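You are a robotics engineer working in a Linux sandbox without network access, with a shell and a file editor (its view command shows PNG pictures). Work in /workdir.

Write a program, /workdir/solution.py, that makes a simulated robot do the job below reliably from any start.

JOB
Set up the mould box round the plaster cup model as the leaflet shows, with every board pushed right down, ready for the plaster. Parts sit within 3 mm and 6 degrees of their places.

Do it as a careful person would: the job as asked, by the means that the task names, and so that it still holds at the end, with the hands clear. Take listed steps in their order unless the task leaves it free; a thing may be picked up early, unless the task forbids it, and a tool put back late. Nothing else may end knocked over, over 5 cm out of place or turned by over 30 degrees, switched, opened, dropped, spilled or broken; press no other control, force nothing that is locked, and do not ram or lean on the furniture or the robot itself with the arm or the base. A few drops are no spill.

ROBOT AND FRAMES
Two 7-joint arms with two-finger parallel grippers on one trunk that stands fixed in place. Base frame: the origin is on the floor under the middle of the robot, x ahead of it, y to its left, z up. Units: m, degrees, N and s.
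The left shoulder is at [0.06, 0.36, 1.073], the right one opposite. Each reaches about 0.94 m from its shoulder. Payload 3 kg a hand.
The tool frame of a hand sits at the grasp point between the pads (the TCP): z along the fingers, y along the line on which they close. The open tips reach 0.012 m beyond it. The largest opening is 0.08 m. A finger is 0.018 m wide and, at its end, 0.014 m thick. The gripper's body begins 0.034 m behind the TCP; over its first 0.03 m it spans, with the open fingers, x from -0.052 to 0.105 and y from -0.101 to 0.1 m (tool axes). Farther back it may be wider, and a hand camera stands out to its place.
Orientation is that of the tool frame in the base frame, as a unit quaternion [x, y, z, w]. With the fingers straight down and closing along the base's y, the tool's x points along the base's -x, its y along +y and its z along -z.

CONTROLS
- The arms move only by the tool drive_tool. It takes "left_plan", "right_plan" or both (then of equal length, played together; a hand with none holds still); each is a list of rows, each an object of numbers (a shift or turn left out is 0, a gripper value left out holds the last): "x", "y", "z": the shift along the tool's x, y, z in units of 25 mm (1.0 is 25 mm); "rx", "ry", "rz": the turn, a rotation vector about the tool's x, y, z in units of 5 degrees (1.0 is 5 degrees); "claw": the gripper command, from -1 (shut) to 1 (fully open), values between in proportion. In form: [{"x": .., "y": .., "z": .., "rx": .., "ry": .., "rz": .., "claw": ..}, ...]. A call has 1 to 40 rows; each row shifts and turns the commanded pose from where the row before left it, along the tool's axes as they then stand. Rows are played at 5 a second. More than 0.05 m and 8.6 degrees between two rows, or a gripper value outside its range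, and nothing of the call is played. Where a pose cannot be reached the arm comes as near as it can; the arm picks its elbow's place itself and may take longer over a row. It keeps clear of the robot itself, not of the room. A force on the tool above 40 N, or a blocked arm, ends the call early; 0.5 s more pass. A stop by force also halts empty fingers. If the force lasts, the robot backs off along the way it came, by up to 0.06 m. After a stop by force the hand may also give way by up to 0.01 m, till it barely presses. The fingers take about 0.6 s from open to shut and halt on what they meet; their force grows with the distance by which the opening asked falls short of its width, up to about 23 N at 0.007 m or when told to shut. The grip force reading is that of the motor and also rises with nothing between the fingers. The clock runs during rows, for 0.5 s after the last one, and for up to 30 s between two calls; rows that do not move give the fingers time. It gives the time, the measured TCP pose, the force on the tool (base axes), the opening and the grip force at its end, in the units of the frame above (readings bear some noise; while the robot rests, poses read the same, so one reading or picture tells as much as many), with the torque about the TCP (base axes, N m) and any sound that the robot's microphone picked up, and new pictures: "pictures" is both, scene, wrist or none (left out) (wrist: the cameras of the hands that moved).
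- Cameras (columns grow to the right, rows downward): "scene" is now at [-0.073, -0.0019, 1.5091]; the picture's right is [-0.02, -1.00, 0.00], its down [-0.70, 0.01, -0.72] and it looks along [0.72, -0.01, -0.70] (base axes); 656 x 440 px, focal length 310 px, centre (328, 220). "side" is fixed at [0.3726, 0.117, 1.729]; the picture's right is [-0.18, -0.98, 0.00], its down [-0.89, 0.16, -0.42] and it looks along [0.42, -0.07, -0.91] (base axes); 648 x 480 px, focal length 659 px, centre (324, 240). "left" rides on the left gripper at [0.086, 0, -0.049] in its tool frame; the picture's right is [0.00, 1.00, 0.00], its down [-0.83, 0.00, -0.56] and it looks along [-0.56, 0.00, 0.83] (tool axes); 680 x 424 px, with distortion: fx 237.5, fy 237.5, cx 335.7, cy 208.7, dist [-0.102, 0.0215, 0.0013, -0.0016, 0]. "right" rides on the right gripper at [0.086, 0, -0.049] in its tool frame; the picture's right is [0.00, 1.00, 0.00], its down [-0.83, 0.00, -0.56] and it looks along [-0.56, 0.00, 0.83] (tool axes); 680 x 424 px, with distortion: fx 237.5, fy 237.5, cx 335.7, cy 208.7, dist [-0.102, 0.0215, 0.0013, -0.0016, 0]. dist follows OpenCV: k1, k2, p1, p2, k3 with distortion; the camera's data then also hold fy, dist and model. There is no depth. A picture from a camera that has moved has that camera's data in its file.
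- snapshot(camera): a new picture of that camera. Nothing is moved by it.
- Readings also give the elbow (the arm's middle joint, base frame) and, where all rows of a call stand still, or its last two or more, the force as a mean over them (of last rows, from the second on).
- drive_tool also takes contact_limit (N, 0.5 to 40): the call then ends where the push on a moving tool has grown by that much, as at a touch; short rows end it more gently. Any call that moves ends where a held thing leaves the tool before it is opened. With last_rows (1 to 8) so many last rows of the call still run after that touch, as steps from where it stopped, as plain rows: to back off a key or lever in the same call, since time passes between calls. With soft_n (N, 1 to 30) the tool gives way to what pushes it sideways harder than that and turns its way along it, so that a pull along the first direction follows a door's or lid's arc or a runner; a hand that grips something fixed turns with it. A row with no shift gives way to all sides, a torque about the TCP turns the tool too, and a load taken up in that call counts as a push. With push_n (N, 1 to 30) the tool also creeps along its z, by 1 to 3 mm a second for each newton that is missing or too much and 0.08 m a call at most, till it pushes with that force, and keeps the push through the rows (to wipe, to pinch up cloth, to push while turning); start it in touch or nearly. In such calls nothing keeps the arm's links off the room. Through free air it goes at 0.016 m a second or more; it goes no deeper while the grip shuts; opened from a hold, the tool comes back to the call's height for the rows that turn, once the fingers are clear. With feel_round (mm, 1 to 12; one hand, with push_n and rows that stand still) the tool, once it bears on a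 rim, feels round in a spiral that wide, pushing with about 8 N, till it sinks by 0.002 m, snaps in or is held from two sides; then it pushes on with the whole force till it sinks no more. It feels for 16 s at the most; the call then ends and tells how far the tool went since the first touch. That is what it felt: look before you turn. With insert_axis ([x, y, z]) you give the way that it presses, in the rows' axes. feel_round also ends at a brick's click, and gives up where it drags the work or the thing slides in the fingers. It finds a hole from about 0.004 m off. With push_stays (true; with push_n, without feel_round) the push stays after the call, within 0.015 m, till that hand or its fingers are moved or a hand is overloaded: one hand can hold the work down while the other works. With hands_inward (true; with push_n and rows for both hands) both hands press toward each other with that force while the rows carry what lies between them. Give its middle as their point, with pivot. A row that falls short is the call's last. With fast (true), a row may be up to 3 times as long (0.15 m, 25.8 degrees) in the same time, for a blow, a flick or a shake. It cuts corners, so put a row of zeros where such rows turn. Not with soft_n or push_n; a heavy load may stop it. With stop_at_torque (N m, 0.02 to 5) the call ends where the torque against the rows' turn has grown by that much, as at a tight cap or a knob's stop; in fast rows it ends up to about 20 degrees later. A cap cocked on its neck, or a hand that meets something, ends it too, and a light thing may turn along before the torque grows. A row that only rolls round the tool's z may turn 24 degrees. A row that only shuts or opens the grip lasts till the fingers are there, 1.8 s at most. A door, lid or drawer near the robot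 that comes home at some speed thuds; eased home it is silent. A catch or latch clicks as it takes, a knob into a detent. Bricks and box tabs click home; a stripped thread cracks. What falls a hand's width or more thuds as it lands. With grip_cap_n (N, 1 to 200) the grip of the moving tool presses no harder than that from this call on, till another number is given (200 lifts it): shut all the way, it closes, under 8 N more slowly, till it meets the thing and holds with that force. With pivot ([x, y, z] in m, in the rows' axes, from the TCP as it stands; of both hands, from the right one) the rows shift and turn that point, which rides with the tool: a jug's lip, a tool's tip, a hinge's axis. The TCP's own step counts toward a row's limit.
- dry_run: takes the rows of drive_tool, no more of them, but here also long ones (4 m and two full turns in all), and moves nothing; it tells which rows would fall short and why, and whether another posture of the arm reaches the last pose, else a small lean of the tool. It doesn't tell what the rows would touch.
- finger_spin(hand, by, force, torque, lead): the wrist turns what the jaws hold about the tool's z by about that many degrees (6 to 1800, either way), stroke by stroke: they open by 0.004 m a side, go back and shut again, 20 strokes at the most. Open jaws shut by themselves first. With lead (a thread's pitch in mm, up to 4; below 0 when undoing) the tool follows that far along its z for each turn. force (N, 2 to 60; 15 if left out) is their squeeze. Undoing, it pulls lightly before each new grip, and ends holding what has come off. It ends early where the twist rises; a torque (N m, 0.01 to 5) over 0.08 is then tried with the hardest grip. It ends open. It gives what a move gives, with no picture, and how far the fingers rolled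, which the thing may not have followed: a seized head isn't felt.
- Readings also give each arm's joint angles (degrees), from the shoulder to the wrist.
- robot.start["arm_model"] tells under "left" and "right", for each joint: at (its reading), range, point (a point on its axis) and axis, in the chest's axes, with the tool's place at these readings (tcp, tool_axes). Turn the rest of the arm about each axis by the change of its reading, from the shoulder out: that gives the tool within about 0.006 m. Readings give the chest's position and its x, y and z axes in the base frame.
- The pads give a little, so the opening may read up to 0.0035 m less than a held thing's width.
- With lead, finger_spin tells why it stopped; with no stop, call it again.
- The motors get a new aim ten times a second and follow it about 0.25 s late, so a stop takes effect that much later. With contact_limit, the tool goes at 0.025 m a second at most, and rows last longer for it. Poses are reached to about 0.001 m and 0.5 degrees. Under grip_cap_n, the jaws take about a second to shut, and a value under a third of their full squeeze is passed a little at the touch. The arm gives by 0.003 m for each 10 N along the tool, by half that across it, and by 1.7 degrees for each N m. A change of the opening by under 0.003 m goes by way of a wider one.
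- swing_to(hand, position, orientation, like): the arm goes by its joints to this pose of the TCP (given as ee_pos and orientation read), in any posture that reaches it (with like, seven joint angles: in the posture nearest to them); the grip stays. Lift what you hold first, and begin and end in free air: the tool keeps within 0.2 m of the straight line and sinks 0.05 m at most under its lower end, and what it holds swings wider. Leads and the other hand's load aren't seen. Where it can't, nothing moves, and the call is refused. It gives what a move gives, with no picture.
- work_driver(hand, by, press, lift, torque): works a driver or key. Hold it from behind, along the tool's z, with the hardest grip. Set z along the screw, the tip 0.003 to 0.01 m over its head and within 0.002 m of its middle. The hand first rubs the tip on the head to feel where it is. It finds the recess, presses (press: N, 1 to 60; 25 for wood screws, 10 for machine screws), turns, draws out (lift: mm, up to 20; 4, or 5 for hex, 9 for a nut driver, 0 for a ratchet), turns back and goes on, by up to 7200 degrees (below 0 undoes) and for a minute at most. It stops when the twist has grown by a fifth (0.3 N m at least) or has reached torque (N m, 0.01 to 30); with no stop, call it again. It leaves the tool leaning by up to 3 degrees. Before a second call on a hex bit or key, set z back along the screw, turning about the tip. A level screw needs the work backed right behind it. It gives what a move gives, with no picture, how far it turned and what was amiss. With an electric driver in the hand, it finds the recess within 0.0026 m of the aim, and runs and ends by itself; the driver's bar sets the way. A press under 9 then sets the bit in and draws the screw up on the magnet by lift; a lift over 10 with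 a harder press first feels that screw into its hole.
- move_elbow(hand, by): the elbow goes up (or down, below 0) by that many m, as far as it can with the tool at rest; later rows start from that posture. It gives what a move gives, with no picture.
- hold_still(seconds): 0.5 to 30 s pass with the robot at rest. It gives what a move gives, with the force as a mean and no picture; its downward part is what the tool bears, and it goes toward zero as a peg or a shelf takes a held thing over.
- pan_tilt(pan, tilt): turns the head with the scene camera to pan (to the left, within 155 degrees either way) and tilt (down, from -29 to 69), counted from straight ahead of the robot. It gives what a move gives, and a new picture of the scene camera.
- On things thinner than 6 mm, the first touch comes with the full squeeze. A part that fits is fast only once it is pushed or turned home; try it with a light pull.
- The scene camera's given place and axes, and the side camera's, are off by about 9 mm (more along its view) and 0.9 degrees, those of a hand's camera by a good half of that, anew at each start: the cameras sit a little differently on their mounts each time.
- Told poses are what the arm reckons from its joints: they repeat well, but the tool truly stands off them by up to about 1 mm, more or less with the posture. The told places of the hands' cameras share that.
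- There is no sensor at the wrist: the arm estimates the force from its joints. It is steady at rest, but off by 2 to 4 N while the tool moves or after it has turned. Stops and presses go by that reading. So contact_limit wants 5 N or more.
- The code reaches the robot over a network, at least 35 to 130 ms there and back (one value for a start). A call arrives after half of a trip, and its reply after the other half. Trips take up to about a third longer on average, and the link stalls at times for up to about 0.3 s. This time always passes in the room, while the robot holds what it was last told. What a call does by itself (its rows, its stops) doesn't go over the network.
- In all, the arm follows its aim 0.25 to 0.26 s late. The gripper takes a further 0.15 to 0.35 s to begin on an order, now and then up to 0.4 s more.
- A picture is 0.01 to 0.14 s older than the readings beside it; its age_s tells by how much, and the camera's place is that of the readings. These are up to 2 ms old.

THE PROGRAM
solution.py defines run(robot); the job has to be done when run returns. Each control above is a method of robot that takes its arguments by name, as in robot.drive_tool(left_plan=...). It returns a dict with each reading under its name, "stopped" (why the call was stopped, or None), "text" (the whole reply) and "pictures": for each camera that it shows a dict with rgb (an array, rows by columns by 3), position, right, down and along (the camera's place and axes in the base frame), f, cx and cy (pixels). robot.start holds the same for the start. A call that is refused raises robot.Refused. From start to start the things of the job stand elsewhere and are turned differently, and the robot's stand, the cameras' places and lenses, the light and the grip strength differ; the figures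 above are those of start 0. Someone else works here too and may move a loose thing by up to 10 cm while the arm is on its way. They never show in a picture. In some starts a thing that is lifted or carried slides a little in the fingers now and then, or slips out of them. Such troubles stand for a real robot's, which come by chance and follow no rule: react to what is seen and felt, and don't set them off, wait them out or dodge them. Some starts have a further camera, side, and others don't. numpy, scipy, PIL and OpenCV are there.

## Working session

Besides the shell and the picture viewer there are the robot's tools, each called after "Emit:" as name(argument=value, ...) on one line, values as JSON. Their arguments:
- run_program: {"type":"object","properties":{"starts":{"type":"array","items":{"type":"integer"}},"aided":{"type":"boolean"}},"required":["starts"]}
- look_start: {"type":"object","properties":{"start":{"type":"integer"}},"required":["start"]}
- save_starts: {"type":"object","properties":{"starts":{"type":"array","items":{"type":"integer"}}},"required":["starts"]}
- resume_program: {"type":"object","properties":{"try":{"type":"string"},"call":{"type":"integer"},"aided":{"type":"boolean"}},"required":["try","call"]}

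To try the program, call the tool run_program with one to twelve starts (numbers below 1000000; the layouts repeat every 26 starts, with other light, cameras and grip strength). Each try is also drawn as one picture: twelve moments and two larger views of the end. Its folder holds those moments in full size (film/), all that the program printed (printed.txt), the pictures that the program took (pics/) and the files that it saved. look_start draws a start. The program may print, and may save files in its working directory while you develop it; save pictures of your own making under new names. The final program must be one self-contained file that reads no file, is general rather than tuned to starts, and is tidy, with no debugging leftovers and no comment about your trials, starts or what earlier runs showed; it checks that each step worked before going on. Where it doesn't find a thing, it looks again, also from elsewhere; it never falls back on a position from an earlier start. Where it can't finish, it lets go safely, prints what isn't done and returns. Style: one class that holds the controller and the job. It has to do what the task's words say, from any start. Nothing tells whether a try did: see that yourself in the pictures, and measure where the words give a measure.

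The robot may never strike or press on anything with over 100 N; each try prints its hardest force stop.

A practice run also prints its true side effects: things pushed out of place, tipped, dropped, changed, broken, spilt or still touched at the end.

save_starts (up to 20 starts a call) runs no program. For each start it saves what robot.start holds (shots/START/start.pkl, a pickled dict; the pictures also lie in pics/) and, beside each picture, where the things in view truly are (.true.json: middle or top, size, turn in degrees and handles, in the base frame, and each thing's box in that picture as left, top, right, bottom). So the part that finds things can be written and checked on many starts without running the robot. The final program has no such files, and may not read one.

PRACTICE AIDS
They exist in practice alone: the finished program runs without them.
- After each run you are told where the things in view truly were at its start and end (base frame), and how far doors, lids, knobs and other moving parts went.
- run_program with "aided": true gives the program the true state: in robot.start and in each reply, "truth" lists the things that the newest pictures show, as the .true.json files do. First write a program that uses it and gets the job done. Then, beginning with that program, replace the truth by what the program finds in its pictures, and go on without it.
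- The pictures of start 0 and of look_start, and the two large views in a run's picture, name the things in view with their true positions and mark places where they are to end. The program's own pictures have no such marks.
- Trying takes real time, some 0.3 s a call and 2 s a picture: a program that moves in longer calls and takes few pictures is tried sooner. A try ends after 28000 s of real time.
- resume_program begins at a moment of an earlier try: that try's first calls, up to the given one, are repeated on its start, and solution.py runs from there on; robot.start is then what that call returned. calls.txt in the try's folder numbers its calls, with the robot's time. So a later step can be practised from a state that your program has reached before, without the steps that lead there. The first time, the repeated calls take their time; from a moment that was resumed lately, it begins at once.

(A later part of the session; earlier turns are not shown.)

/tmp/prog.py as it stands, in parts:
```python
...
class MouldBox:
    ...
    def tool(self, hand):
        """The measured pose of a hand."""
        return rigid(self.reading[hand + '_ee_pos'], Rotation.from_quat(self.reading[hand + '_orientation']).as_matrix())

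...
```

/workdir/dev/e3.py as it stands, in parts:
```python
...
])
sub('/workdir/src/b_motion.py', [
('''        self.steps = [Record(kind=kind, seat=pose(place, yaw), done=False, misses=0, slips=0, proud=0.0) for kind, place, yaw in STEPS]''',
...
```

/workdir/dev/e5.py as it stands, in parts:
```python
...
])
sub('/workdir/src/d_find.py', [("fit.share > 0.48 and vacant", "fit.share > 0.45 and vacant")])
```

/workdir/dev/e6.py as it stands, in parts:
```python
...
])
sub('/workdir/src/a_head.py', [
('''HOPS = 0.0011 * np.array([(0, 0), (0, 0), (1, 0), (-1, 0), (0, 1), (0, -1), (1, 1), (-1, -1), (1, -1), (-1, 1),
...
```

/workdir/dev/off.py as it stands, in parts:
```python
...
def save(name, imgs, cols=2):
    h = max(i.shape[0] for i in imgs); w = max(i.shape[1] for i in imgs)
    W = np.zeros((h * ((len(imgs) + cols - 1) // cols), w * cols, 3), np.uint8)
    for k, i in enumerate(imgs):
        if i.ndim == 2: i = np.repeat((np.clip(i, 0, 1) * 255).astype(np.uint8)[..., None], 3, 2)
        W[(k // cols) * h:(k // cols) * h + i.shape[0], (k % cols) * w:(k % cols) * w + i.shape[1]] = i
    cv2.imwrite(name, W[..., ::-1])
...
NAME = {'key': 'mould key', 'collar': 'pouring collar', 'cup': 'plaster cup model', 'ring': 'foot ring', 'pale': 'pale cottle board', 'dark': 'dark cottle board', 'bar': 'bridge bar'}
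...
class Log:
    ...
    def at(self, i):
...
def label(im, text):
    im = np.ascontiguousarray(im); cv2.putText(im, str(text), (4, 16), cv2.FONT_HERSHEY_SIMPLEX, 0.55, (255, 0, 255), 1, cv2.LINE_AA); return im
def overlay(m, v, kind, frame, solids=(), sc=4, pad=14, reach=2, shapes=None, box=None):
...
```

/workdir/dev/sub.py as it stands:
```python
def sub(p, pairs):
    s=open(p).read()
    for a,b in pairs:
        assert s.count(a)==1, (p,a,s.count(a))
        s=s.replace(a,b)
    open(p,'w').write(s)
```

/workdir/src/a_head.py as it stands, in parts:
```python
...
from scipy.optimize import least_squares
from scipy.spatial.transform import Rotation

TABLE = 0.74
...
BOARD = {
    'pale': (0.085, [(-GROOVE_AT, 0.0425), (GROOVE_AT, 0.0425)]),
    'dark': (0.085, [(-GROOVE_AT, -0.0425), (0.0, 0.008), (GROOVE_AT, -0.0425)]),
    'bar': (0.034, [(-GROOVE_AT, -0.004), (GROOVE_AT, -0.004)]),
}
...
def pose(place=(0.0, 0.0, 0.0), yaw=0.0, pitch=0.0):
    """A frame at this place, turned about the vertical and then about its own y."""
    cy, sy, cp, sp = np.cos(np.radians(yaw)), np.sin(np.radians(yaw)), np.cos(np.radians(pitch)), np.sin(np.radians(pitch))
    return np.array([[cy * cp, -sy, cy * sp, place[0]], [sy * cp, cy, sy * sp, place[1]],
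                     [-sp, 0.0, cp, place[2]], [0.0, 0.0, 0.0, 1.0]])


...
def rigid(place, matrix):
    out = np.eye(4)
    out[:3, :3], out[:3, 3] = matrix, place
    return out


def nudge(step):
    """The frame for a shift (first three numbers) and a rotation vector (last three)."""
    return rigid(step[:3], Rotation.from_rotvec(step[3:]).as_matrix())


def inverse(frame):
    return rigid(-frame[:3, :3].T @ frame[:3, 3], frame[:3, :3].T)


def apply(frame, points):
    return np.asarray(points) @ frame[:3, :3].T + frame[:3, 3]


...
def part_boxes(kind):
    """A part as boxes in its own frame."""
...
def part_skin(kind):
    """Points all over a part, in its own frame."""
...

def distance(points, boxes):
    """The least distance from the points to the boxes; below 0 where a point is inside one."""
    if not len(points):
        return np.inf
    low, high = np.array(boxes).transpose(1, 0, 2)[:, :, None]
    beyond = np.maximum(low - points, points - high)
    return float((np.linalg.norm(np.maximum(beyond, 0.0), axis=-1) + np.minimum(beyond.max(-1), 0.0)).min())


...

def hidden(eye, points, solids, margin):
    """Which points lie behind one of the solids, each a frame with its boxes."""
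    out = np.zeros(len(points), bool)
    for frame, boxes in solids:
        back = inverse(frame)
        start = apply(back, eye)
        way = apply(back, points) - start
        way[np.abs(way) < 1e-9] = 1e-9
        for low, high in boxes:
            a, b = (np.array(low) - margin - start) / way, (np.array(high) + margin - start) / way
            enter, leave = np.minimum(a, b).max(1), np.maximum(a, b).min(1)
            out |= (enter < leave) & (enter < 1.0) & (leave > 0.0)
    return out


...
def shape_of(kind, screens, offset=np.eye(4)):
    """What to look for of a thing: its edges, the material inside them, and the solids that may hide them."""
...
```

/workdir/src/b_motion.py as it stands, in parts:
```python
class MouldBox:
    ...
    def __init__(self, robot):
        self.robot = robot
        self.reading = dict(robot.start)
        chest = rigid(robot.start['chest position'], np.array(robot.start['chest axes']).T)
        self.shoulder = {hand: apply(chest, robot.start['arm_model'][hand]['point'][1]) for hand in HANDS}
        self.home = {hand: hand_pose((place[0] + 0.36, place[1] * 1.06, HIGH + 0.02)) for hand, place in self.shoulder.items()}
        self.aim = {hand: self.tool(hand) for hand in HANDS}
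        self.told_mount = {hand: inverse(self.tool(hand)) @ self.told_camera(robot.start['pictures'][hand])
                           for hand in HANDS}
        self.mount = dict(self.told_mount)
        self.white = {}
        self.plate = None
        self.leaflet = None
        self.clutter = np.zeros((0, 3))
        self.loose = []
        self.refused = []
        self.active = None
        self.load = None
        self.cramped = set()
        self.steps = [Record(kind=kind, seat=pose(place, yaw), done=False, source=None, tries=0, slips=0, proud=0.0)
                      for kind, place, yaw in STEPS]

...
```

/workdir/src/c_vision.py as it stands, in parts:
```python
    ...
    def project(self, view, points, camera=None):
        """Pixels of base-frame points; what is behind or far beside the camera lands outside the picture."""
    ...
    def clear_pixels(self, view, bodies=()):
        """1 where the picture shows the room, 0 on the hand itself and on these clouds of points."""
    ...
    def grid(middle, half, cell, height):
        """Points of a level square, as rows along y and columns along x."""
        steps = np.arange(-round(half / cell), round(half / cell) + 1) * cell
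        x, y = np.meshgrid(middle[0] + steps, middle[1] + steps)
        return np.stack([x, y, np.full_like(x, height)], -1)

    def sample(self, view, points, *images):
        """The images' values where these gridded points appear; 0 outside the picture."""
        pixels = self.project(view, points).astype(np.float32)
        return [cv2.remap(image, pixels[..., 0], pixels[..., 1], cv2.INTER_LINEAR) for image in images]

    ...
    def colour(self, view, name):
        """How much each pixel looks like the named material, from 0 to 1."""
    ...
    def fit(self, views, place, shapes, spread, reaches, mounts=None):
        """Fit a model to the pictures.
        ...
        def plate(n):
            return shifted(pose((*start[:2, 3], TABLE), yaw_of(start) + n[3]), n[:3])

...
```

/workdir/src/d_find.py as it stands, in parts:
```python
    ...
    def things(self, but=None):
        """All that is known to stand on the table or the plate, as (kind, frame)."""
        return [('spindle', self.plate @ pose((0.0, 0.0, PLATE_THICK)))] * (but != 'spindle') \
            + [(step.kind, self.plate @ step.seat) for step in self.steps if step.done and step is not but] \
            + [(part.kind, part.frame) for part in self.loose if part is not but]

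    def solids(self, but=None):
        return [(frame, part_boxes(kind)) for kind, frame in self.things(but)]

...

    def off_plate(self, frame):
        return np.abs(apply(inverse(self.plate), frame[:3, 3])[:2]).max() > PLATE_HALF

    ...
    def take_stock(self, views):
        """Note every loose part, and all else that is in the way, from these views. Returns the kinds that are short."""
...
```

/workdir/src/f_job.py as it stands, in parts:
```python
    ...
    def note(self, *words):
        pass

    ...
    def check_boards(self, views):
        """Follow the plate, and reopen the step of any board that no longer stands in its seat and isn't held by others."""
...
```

```bash
cd /workdir; awk '/STEP pale/{f=1} f' runs/011_start135/notes.txt | grep -v racked | cut -c1-190 | head -95; cat dev/t14.py
```

```text
 155  253.5 STEP pale ('right', 1.9416588448502934, ([-0.   ,  0.   ,  0.074]), 7.016709298534876e-15)
      [view 52 call 159]
 159  264.0 hover pale [0.0002 0.0014 0.    ]
      [view 53 call 161]
 161  266.6 hover pale [-0.0002 -0.0004  0.    ]
 165  272.9 grasp pale False [-0.0005  0.0002 -0.0002] 0.0087
      [view 54 call 166]
 166  272.9 taken [-0.0005  0.0002 -0.0005] 0.8486
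      [view 55 call 169]
 169  278.8 held 0.0002 0.8108 0.0087
 169  278.8 plate True [-0.0002  0.0004 -0.0001] 0.3790
      [view 56 call 171]
 171  282.0 held 0.0005 0.8432 0.0087
 171  282.0 plate True [-0.0001  0.0002 -0.0003] -0.0569
 174  287.4   ! drive_tool stopped in row 6 (right hand): the force on the tool changed by as much as was a [0.7273 0.0475 0.837 ]
 174  287.4 PUSH 0 True 0.0039 -0.0030 before [ 0.0003  0.0002 -0.0005] [-0.0633  0.0793  0.2302] after [0.0002 0.0003] [-0.3  0.   1.7]
      [view 57 call 176]
 176  288.9 held 0.0004 0.8703 0.0087
 176  288.9 plate True [-0.     -0.0001  0.0001] 0.0025
 178  293.1   ! drive_tool stopped in row 6 (right hand): the force on the tool changed by as much as was a [0.7276 0.0476 0.8371]
 178  293.1 PUSH 1 True 0.0039 -0.0030 before [ 0.0001 -0.0001 -0.    ] [-0.0633  0.0793  0.2327] after [-0.0003  0.0001] [ 0.   2.  -0.4]
      [view 58 call 180]
 180  294.5 held 0.0005 0.8750 0.0087
 180  294.5 plate True [ 0.0002 -0.0002  0.0001] 0.0438
 182  298.5   ! drive_tool stopped in row 6 (right hand): the force on the tool changed by as much as was a [0.7286 0.0476 0.8363]
 182  298.5 PUSH 2 True 0.0030 -0.0030 before [ 0.0001 -0.0001  0.0001] [-0.0633  0.0793  0.2765] after [-0.0008  0.0002] [-1.6 -3.9 -0.6]
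      [view 59 call 184]
 184  300.1 held 0.0004 0.8865 0.0087
 184  300.1 plate True [-0.0004  0.0001 -0.    ] -0.0161
 188  306.4 PUSH 3 False 0.0038 -0.0030 before [ 0.0004 -0.0004 -0.0001] [ 0.0169 -0.1641  0.2596] after [-0.0003 -0.0005] [-1.7 -3.2  6.9]
      [view 60 call 190]
 190  308.3 held 0.0004 0.8649 0.0087
 190  308.3 plate True [0.     0.     0.0003] 0.0021
 194  314.2   ! drive_tool stopped in row 5 (right hand): the force on the tool changed by as much as was a [0.7265 0.0479 0.8381]
 194  314.2 PUSH 4 True 0.0045 -0.0030 before [ 0.0004 -0.0005  0.0006] [ 0.0169 -0.1641  0.2617] after [ 0.     -0.0004] [ 0.  -0.5  2.3]
      [view 61 call 196]
 196  315.7 held 0.0005 0.8641 0.0087
 196  315.7 plate True [ 0.0001 -0.0002 -0.0004] -0.0002
 198  319.9 PUSH 5 False 0.0023 -0.0030 before [0.0004 0.0003 0.0003] [ 0.0982 -0.0819 -0.2245] after [-0.0002 -0.0001] [-2.1  0.   7.1]
      [view 62 call 200]
 200  321.7 held 0.0015 0.8415 0.0087
 200  321.7 plate True [-0.      0.0005 -0.    ] -0.0667
 203  327.2   ! drive_tool stopped in row 5 (right hand): the force on the tool changed by as much as was a [0.7283 0.0487 0.8377]
 203  327.2 PUSH 6 True 0.0046 -0.0030 before [ 0.0003  0.0003 -0.0001] [ 0.1789 -0.1638 -0.1294] after [-0.0007  0.0009] [ 1.6 -3.8  2.4]
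      [view 63 call 205]
 205  328.6 held 0.0015 0.8525 0.0087
 205  328.6 plate True [ 0.0002 -0.0005 -0.    ] 0.0529
 208  334.4 PUSH 7 False 0.0025 -0.0030 before [-0.0005 -0.0003 -0.0003] [-0.1446 -0.0014  0.2481] after [-0.0009 -0.0007] [0.7 3.9 7.6]
 212  344.9 set down [-0.0008 -0.0002 -0.0003]
      [view 64 call 220]
      [view 65 call 223]
      [view 66 call 225]
      [view 67 call 227]
      [view 68 call 230]
 230  364.9 survey {} [0.6675 0.0479]
 230  364.9 STEP pale ('right', 1.6145851673181675, ([-0.   ,  0.   ,  0.074]), 7.016709298534876e-15)
      [view 69 call 233]
 233  378.3 hover pale [-0.0002  0.0007  0.    ]
      [view 70 call 235]
 235  381.0 hover pale [-0.0002 -0.0001  0.    ]
 239  387.5 grasp pale False [ 0.0007  0.0006 -0.0001] 0.0087
      [view 71 call 240]
 240  387.5 taken [-0.0004  0.0004 -0.0002] 0.9027
      [view 72 call 243]
 243  393.4 held 0.0002 0.7838 0.0087
 243  393.4 plate True [ 0.0006 -0.0006 -0.0006] 0.0719
      [view 73 call 245]
 245  396.4 held 0.0003 0.9027 0.0087
 245  396.4 plate True [ 0.      0.0004 -0.0001] 0.0585
 247  400.9 PUSH 0 False 0.0001 -0.0030 before [0.0002 0.0001 0.0001] [-0.227   0.0021  0.2452] after [-0.0002  0.0002] [ 0.3 -0.5  4.3]
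      [view 74 call 251]
 251  405.3 in place pale [-0.0001 -0.    ] 0.8808 170 1.0
 254  411.3 pressed pale 0.0000 0.0015 [-0.6 -6.5 23.7]
 260  420.5 pressed pale -0.0450 0.0015 [-0.2 -2.2 21.2]
 266  430.3 pressed pale 0.0450 0.0013 [-4.3 -4.3 20.4]
 272  439.5 pressed pale 0.0000 0.0014 [-1.9 -2.6 22.3]
 278  448.7 pressed pale -0.0450 0.0015 [-2.2 -1.8 23.2]
 284  458.2 pressed pale 0.0450 0.0016 [ 1.8 -0.3 20.3]
 290  467.3 pressed pale 0.0000 0.0015 [-0.3 -2.2 22.5]
 296  476.5 pressed pale -0.0450 0.0013 [-3.8 -1.5 23.9]
 302  485.9 pressed pale 0.0450 0.0013 [-1.6 -1.8 23. ]
 308  495.1 pressed pale 0.0000 0.0014 [-0.1 -4.1 21. ]
      [view 75 call 312]
 312  498.5 in place pale [-0.0001 -0.    ] 0.9313 122 1.0
 312  498.5 verified True
 312  498.5 STEP pale ('right', 2.5103005398214555, ([-0.   ,  0.   ,  0.074]), 7.016709298534876e-15)
      [view 76 call 314]
 314  502.9 hover pale [-0.0005  0.0009  0.    ]
      [view 77 call 316]
 316  505.6 hover pale [ 0.     -0.0001  0.    ]
 322  514.1 grasp pale False [0.0004 0.0005 0.0003] 0.0087
      [view 78 call 323]
 323  514.1 taken [-0.0003  0.0004 -0.0003] 0.8595
      [view 79 call 326]
 326  520.5 held 0.0001 0.7838 0.0087
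from off import *
# truth of a named thing along a log
run,s,name,a,b=sys.argv[1],sys.argv[2],NAME.get(sys.argv[3],sys.argv[3]),int(sys.argv[4]),int(sys.argv[5])
L=Log(run,s)
for i in range(a,min(b+1,len(L.log))):
    e=L.log[i]; v=e['view']
    print(i,e['call'],v.camera[0],v.tool[:3,3].round(3),[(t['centre'],t['yaw'],t['tilt'],t.get('foot_top_z')) for t in e['truth'] if t['name']==name])
```

```bash
cd /workdir/dev; cat > t42.py <<'E'
from off import *
import re
DROPS=[]
for s in range(128,140):
    for line in open(f'/workdir/runs/011_start{s}/notes.txt'):
        r=re.search(r'DROP VIEWS (\w+) (\d+)',line)
        if r: DROPS.append((s,r[1],int(r[2])))
if __name__=='__main__':
  ims=[]
  for s,k,i in DROPS:
    L=Log(11,s)
    m,v=L.at(i+5)
    c=m.project(v,(v.tool[:3,3]*[1,1,0]+[0.04,-0.07,0.78])[None])[0].astype(int)
    l=int(np.clip(c[0]-190,0,300)); t=int(np.clip(c[1]-150,0,124))
    ims.append(label(v.rgb[t:t+300,l:l+380][::-1,::-1].copy(),f'{s} {k} {i} call {L.log[i]["call"]}'))
  save('/tmp/m.png',ims,5)
E
python t42.py
```

```text
(no output)
```

View /tmp/m.png

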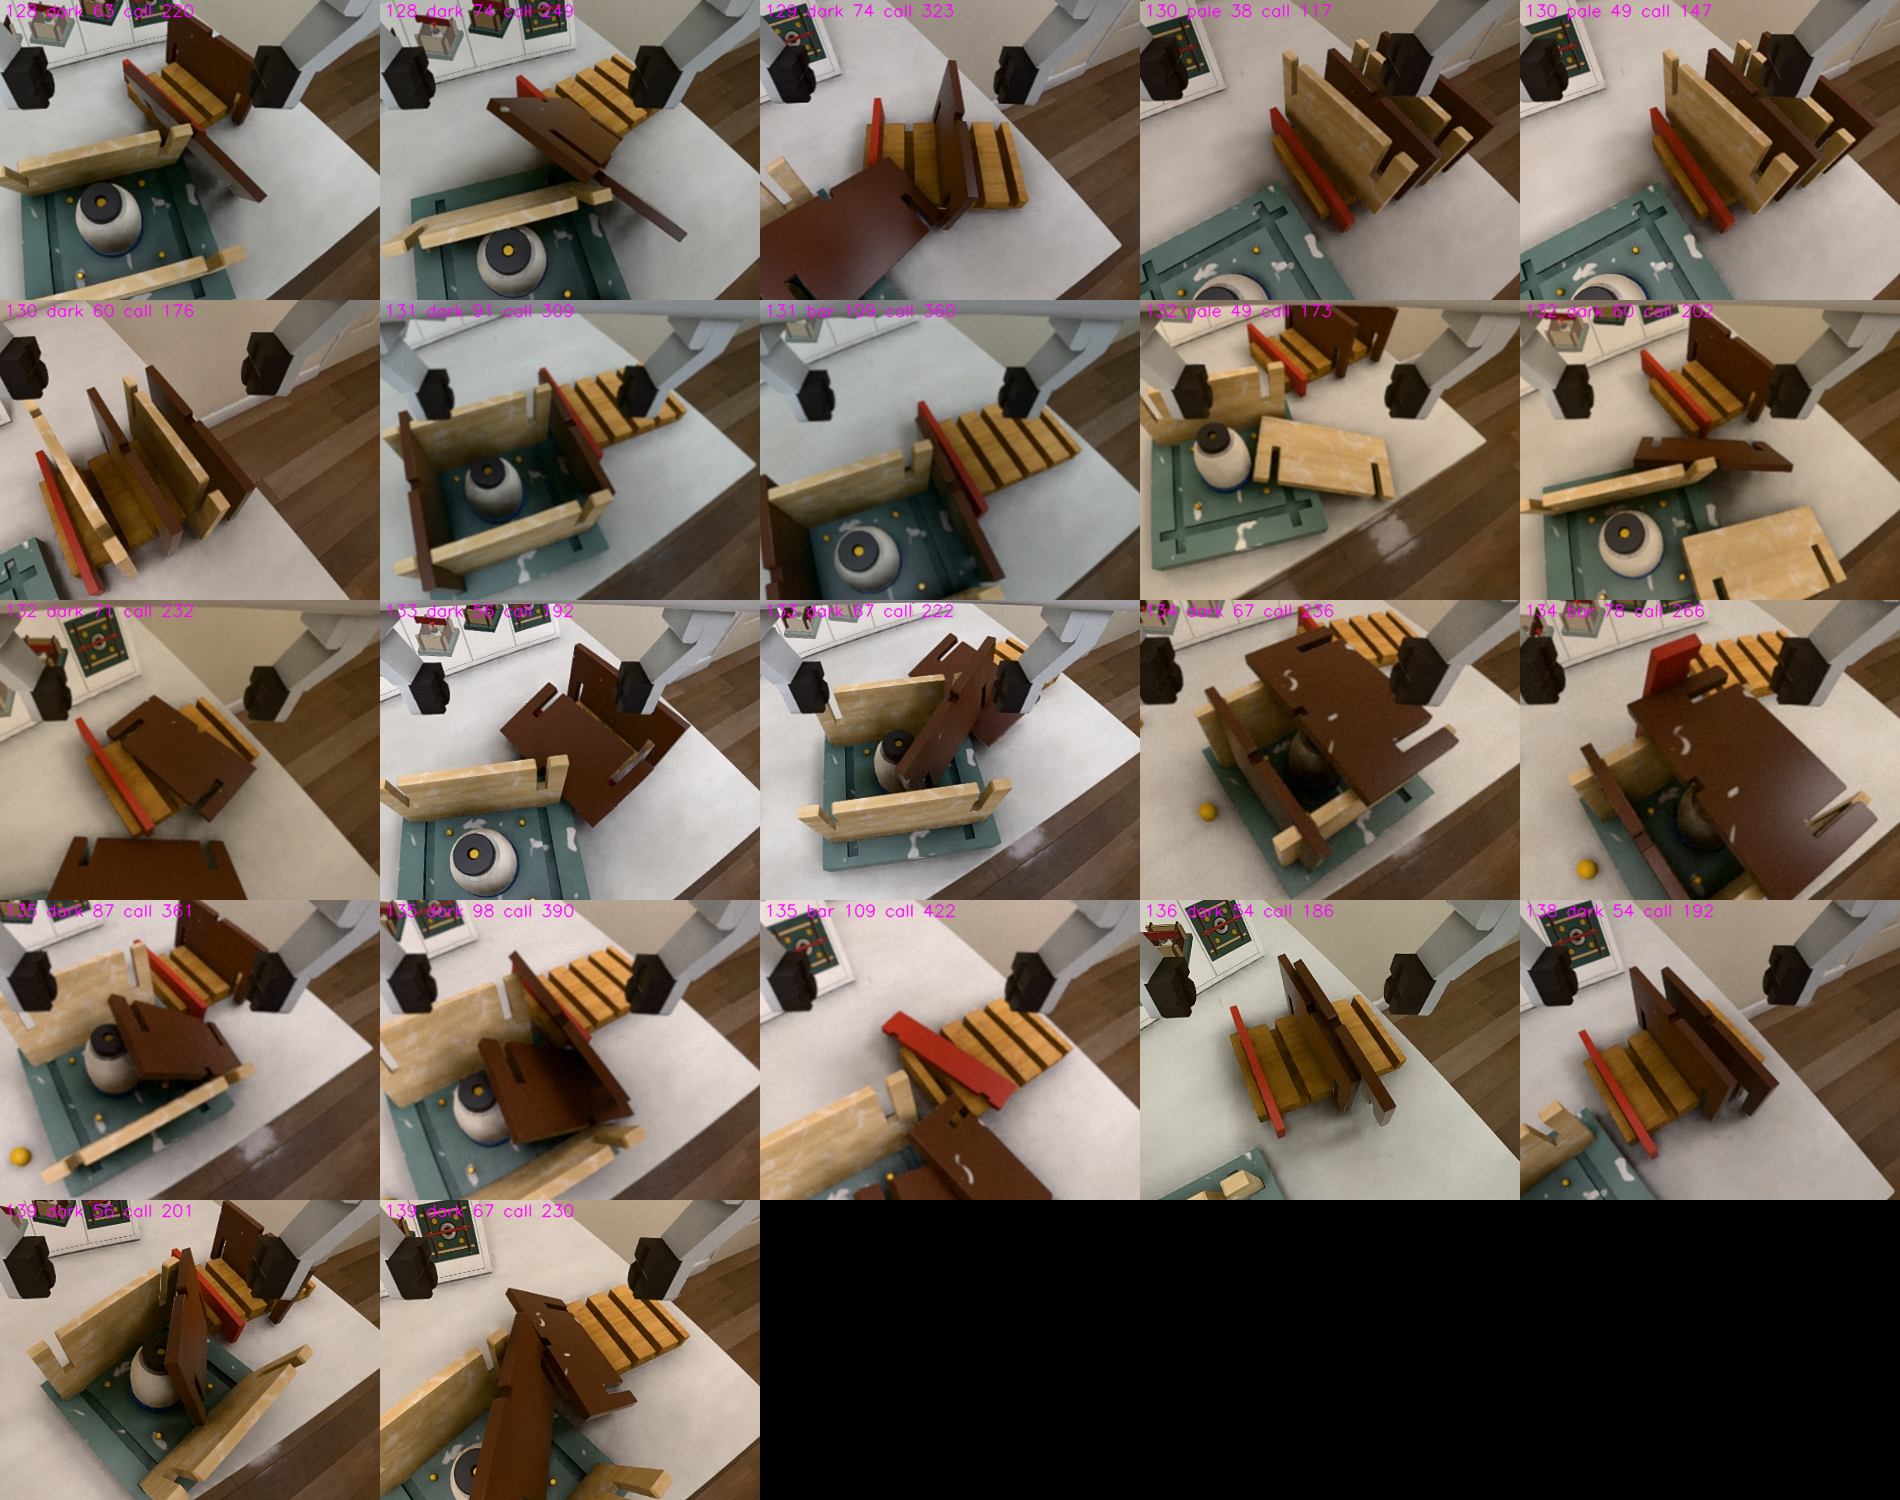

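```bash
cd /workdir; for d in runs/009_start* runs/010_start* runs/011_start*; do awk -v d=$(basename $d) '/ taken |grasp /{g=$0} /left the tool|LOST|thud/{print d; print "   G", substr(g,1,70); s=$0; sub(/stopped in/,"",s); print "   E", substr(s,1,220)}' $d/notes.txt; done | cut -c1-230; sed -n 1,40p runs/010_start121/calls.txt | cut -c1-160 | head -12
```

```text
009_start107
   G  133  189.3 taken [ 0.0005 -0.0001] 0.8718
   E  135  191.8   ! drive_tool  row 3 (left hand): the held thing left the tool; the commanded pose is now the 
009_start114
   G  314  436.5 taken [ 0.0001  0.      0.0003 -0.0026 -0.0064 -0.0012] 0.
   E  316  439.0   ! drive_tool  row 2 (right hand): the held thing left the tool; the commanded pose is now the
009_start115
   G  365  508.8 taken [-0.0006 -0.0004  0.0004 -0.      0.0003  0.001 ] 1.
   E  367  512.3   ! drive_tool  row 7 (right hand): the held thing left the tool; the commanded pose is now the
010_start116
   G  277  432.3 taken [-0.0014 -0.0001  0.0006] 0.8843
   E  279  434.9   ! drive_tool  row 1 (right hand): the held thing left the tool; the commanded pose is now the
010_start116
   G  415  648.5 taken [ 0.     -0.0001 -0.0001] 0.9306
   E  417  651.0   ! drive_tool  row 1 (right hand): the held thing left the tool; the commanded pose is now the
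010_start121
   G  325  481.0 taken [-0.0001 -0.0006  0.0001] 0.9248
   E  329  488.7   ! drive_tool  row 7 (right hand): the held thing left the tool; the commanded pose is now the
010_start123
   G  187  285.1 taken [-0.0003  0.0003  0.    ] 0.8500
   E  188  287.4   ! drive_tool  row 4 (left hand): the held thing left the tool; the commanded pose is now the 
010_start123
   G  401  622.9 taken [-0.0017  0.0007  0.0005] 0.8908
   E  403  625.6   ! drive_tool  row 2 (right hand): the held thing left the tool; the commanded pose is now the
010_start125
   G  223  351.1 taken [-0.0005  0.      0.    ] 1.0000
   E  225  355.1   ! drive_tool  row 9 (left hand): the held thing left the tool; the commanded pose is now the 
010_start125
   G  704 1058.5 taken [-0.0003  0.0002  0.0003] 0.9504
   E  753 1132.2   ! drive_tool  heard: thud, thud, thud, thud
010_start126
   G  399  605.6 taken [-0.002   0.0008  0.0006] 0.9244
   E  401  608.0   ! drive_tool  row 1 (right hand): the held thing left the tool; the commanded pose is now the
011_start130
   G  170  249.6 taken [-0.0003  0.0001  0.0003] 0.8108
   E  172  253.0   ! drive_tool  heard: thud [ 0.7354 -0.1932  0.9383]
011_start131
   G  303  490.4 taken [-0.0003  0.0009 -0.0003] 0.6048
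   E  305  494.3   ! drive_tool  heard: thud [ 0.6528 -0.0087  0.9384]
011_start131
   G  354  566.0 taken [-0.0009  0.0001  0.0013] 1.0000
   E  356  569.7   ! drive_tool  heard: thud [ 0.7688 -0.056   0.8947]
011_start132
   G  167  261.6 taken [-0.0003  0.0001  0.0014] 0.6647
   E  169  267.4   ! drive_tool  heard: thud [0.6308 0.0451 0.9367]
011_start133
   G  186  281.7 taken [-0.0005  0.0004 -0.0003] 0.7736
   E  188  285.9   ! drive_tool  heard: thud [ 0.7329 -0.1324  0.9374]
011_start135
   G   52   93.5 taken [-0.001   0.0003  0.    ] 0.8837
   E   54   97.0   ! drive_tool  row 7 (left hand): the held thing left the tool; the commanded pose i [0.6914 0.2061 0.8323]
011_start135
   G  416  644.8 taken [ 0.0022 -0.     -0.0008] 0.8866
   E  418  648.4   ! drive_tool  row 7 (right hand): the held thing left the tool; the commanded pose  [ 0.7733 -0.0682  0.8967]
011_start136
   G  180  286.6 taken [-0.0001  0.0003  0.0007] 0.8839
   E  182  290.3   ! drive_tool  heard: thud [ 0.766  -0.1383  0.9378]
011_start138
   G  186  288.1 taken [-0.0002  0.0003  0.0002] 0.8889
   E  188  291.7   ! drive_tool  heard: thud [ 0.7456 -0.1316  0.9378]
1 1.9 s drive_tool
2 2.9 s drive_tool
3 5.8 s drive_tool
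4 6.0 s snapshot
5 9.0 s drive_tool
6 9.1 s snapshot
7 13.1 s drive_tool
8 13.2 s snapshot
9 16.2 s drive_tool
10 16.3 s snapshot
11 18.1 s drive_tool
12 18.2 s snapshot
```

```bash
cd /workdir/dev; cat > /tmp/e.py <<'E'
import sys; sys.path.insert(0,'/workdir/dev')
from sub import sub
sub('/workdir/src/a_head.py',[
('''def hidden(eye, points, solids, margin):
    """Which points lie behind one of the solids, each a frame with its boxes."""
    out = np.zeros(len(points), bool)
''','''def first_hit(eye, points, solids, margin):
    """At what share of the way from the eye to each point it meets one of the solids, each a frame with its boxes."""
    out = np.full(len(points), np.inf)
'''),
('''            out |= (enter < leave) & (enter < 1.0) & (leave > 0.0)
    return out
''','''            out = np.where((enter < leave) & (leave > 0.0), np.minimum(out, enter), out)
    return out


def hidden(eye, points, solids, margin):
    return first_hit(eye, points, solids, margin) < 1.0
'''),
('''def distance(points, boxes):''','''def hull_samples(kind, count, random):
    """Points strewn over a part's hull, counted from its middle, their normals scaled by area, and that middle."""
    skin = part_skin(kind)
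    middle = (skin.min(0) + skin.max(0)) / 2
    hull = ConvexHull(skin - middle)
    triangles = hull.points[hull.simplices]
    areas = np.linalg.norm(np.cross(*(triangles[:, 1:] - triangles[:, :1]).transpose(1, 0, 2)), axis=1)
    chosen = np.searchsorted(np.cumsum(areas), (np.arange(count) + 0.5) / count * areas.sum())
    points = (random.dirichlet(np.ones(3), count)[..., None] * triangles[chosen]).sum(1)
    return points, hull.equations[chosen, :3] * hull.area / count, middle


def distance(points, boxes):'''),
("from scipy.spatial.transform import Rotation","from scipy.spatial import ConvexHull\nfrom scipy.spatial.transform import Rotation"),
])
sub('/workdir/src/b_motion.py',[("        self.white = {}\n","        self.white = {}\n        self.random = np.random.default_rng(0)\n")])
sub('/workdir/src/d_find.py',[
('''    def off_plate(self, frame):''','''    def silhouette_score(self, views, kind):
        """A function that tells, for many poses of a part, how much of its colour they explain that no known thing does."""
        cell, level = 0.003, self.grid(self.plate[:3, 3], 0.6, 0.003, TABLE)
        floor, maps = level.reshape(-1, 3), []
        alike = [(frame, part_boxes(kind)) for other, frame in self.things() if other == kind]
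        for view in views:
            eye = self.eye(view)
            match, shown = self.sample(view, level, self.colour(view, kind), self.clear_pixels(view))
            gain = ((match - 0.45) * shown).ravel()
            gain = np.where(hidden(eye, floor, alike, 0.003), np.minimum(gain, 0.0), gain)
            hit = np.minimum(first_hit(eye, floor, self.solids() + [(self.plate, part_boxes('plate'))], 0.0), 1.0)
            maps.append((eye, cv2.GaussianBlur(gain.reshape(shown.shape), (0, 0), 1.0), (eye[2] + hit * (TABLE - eye[2])).reshape(shown.shape)))

        def score(places, turns, points, normals):
            points, normals = (np.float32(turns @ vectors.T) for vectors in (points, normals))
            points += places[..., None]
            total = -0.1 * np.maximum(TABLE - points[:, 2].min(1), 0.0)
            for eye, gain, screen in maps:
                back = np.float32(eye)[:, None] - points
                column, row = (np.float32(eye[:2] - level[0, 0, :2])[:, None, None]
                               - back.transpose(1, 0, 2)[:2] * np.float32(eye[2] - TABLE) / back[:, 2]) / np.float32(cell)
                facing = np.maximum((back * normals).sum(1), 0.0) / np.linalg.norm(back, axis=1)
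                shown = points[:, 2] > cv2.remap(screen, column, row, cv2.INTER_NEAREST) - 0.003
                total += (facing * shown * cv2.remap(gain, column, row, cv2.INTER_LINEAR)).sum(1) / len(maps)
            return total

        return score

    def spot_stray(self, views, kind):
        """Likely frames of a part that may lie any way up, the best first: many guesses climb to where its colour is."""
        score, random = self.silhouette_score(views, kind), self.random
        places = np.vstack([self.grid(self.plate[:3, 3], 0.36, 0.012, TABLE + height).reshape(-1, 3) for height in np.arange(0.006, 0.12, 0.015)])
        turns = Rotation.random(len(places), random).as_matrix()
        points, normals, middle = hull_samples('key', 12, random)
        places = places[np.argsort(-score(places, turns, points, normals))[:1500]]
        places, turns = np.tile(places, (4, 1)), turns[:6000]
        for count, samples, spread in ((400, 100, 0.02), (150, 150, 0.012), (50, 300, 0.006), (20, 800, 0.003)):
            points, normals, middle = hull_samples(kind, samples, random)
            scores = score(places, turns, points, normals)
            order = np.argsort(-scores)[:count]
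            places, turns, scores = places[order], turns[order], scores[order]
            for _ in range(60):
                size = spread * random.random((count, 1))
                moved = places + size * random.normal(size=(count, 3))
                turned = Rotation.from_rotvec(size * random.normal(size=(count, 3)) / np.abs(points).max() * 1.5).as_matrix() @ turns
                new = score(moved, turned, points, normals)
                better = new > scores
                places[better], turns[better], scores[better] = moved[better], turned[better], new[better]
        frames = []
        for best in np.argsort(-scores):
            frame = rigid(places[best], turns[best])
            if scores[best] > 0.5 * scores.max() > 0.0 and all(distance(apply(inverse(other) @ frame, points), part_boxes(kind)) > 0 for other in []) and all(np.abs(np.abs(apply(inverse(other) @ frame, points)) - np.abs(points)).max() > 0.006 for other in frames):
                frames.append(frame)
                self.note('spot', frame[:3, 3], scores[best] * 1e4)
        return [frame @ flip @ pose(-middle) for frame in frames[:3] for flip in (pose(), pose(pitch=180.0))]

    def fit_stray(self, views, kind, guess):
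        """Fit a part that may lie any way up near the guess."""
        shape = shape_of('cup body' if kind == 'cup' else kind, self.solids() + [(self.plate, part_boxes('plate'))])
        middle = pose(part_skin(kind).mean(0))
        return self.fit(views, lambda n: guess @ middle @ nudge(n) @ inverse(middle), [shape], (0.01,) * 3 + (0.15,) * 3, (8, 5, 3, 2))

    def off_plate(self, frame):'''),
])
E
python /tmp/e.py; cat > t43.py <<'E'
from off import *
from t42 import DROPS
sel=[int(a) for a in sys.argv[1:]] or range(len(DROPS))
ims=[]
for n in sel:
    s,k,i=DROPS[n]
    L=Log(11,s); m,_=L.at(i+4); m.random=np.random.default_rng(0)
    views=[L.at(j)[1] for j in range(i,i+5)]
    m.loose=[p for p in m.loose if not p.stray]
    m.check_boards(views)
    t=time.time()
    short=m.take_stock(views)
    t1=time.time()
    guesses=m.spot_stray(views,k) if short[k] else []
    t2=time.time()
    fits=[m.fit_stray(views,k,g) for g in guesses]
    print(n,s,k,dict(short),'%.1f %.1f %.1f'%(t1-t,t2-t1,time.time()-t2),[(round(f.share,2),f.count) for f in fits])
    if fits:
        f=max(fits,key=lambda f:f.share*f.count); c=apply(f.frame,(0,0,BOARD[k][0]/2))
        T=[t for e in L.log[i:i+5] for t in e['truth'] if t['name']==NAME[k]]
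        t=min(T,key=lambda t:np.linalg.norm(t['centre']-c))
        print('    ',c,'tilt %.0f'%np.degrees(np.arccos(f.frame[2,2])),'| err mm',((c-t['centre'])*1000).round(),t['tilt'])
        v=max(views,key=lambda v:-np.linalg.norm(m.eye(v)-c))
        im=overlay(m,v,k,f.frame,m.solids(),sc=3,pad=25)
        ims.append(label(im[:450,:480],f'{n} {s} {f.share:.2f}'))
save('/tmp/m.png',ims,4)
E
python t43.py 0 2 3 8 11 13 17 18
```

```text
0 128 dark {'pale': 1, 'dark': 1} 5.0 2.7 1.7 [(np.float64(0.14), 145), (np.float64(0.16), 166), (np.float64(0.29), 315), (np.float64(0.3), 316), (np.float64(0.14), 145), (np.float64(0.16), 165)]
     [ 0.59   -0.3128  0.7665] tilt 134 | err mm [-211. -158.  -21.] 0
2 129 dark {'pale': 1, 'dark': 1, 'bar': 1} 5.5 2.3 1.6 [(np.float64(0.24), 253), (np.float64(0.19), 187), (np.float64(0.28), 292), (np.float64(0.3), 299), (np.float64(0.19), 202), (np.float64(0.17), 182)]
     [ 0.5864 -0.3086  0.7675] tilt 143 | err mm [-143. -154.  -22.] 8
3 130 pale {} 8.5 0.0 0.0 []
8 132 pale {'pale': 1, 'dark': 1} 6.0 2.4 1.5 [(np.float64(0.81), 870), (np.float64(0.63), 653), (np.float64(0.4), 437), (np.float64(0.34), 353), (np.float64(0.4), 442), (np.float64(0.31), 324)]
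     [ 0.6266 -0.0511  0.764 ] tilt 85 | err mm [-0. -0.  1.] 86
11 133 dark {'dark': 1, 'bar': 1} 2.1 2.6 1.7 [(np.float64(0.22), 203), (np.float64(0.2), 197), (np.float64(0.25), 234), (np.float64(0.23), 229), (np.float64(0.23), 208), (np.float64(0.22), 215)]
     [0.4862 0.2664 0.7755] tilt 95 | err mm [-248.  339.   -8.] 112
13 134 dark {'dark': 1} 2.0 2.9 1.6 [(np.float64(0.38), 406), (np.float64(0.38), 378), (np.float64(0.23), 237), (np.float64(0.34), 327), (np.float64(0.37), 388), (np.float64(0.36), 381)]
     [ 0.5952 -0.3117  0.7677] tilt 45 | err mm [ -70. -355.  -80.] 90
17 135 bar {'pale': 2, 'dark': 2, 'bar': 1} 6.3 1.2 1.2 [(np.float64(0.7), 610), (np.float64(0.58), 442), (np.float64(0.65), 473), (np.float64(0.71), 617), (np.float64(0.65), 471), (np.float64(0.71), 616)]
     [ 0.7857 -0.0999  0.7661] tilt 92 | err mm [-0.  1.  0.] 90
18 136 dark {'dark': 2} 3.9 2.1 1.6 [(np.float64(0.18), 182), (np.float64(0.2), 178), (np.float64(0.19), 195), (np.float64(0.21), 205), (np.float64(0.18), 191), (np.float64(0.17), 178)]
     [ 0.5886 -0.3434  0.7768] tilt 129 | err mm [-203. -181.  -26.] 20
```

```bash
cd /workdir/dev; cat > t44.py <<'E'
from off import *
ims=[]
for run,s in [(11,s) for s in range(128,140) if s!=137]+[(10,s) for s in range(116,128)]+[(9,104)]:
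    L=Log(run,s)
    i=next(j for j,e in enumerate(L.log) if e['state']['loose'])
    m,_=L.at(i); views=[L.at(j)[1] for j in range(i-5,i)]
    level = m.grid(m.plate[:3, 3], 0.6, 0.004, TABLE)
    bodies = [apply(frame, part_skin(kind)) for kind, frame in m.things() + [('plate', m.plate)]]
    bare, covered,dark = 0.0, 0.0,0
    for view in views:
        clear = cv2.erode(m.clear_pixels(view, bodies), np.ones((7, 7)), borderValue=0)
        table, shown,d = m.sample(view, level, m.colour(view, 'table'), clear,m.colour(view,'dark'))
        bare, covered = bare + (shown > 0.99) * table, covered + (shown > 0.99) * (1.0 - table)
        dark=dark+d*shown
    good=((bare>1.5)&(bare>covered))
    n,lab,st,_=cv2.connectedComponentsWithStats(cv2.morphologyEx(good.astype(np.uint8),cv2.MORPH_OPEN,np.ones((3,3))))
    big=lab==1+st[1:,4].argmax()
    hull=cv2.convexHull(cv2.findNonZero(big.astype(np.uint8)))
    im=np.dstack([np.clip(dark/3,0,1)*255,good*120+big*100,np.clip(covered/3,0,1)*120]).astype(np.uint8)
    cv2.polylines(im,[hull],True,(255,255,255),1)
    ims.append(label(im.transpose(1,0,2)[::-1,::-1].copy(),s))
save('/tmp/m.png',ims,6)
E
python t44.py
```

```text
(no output)
```

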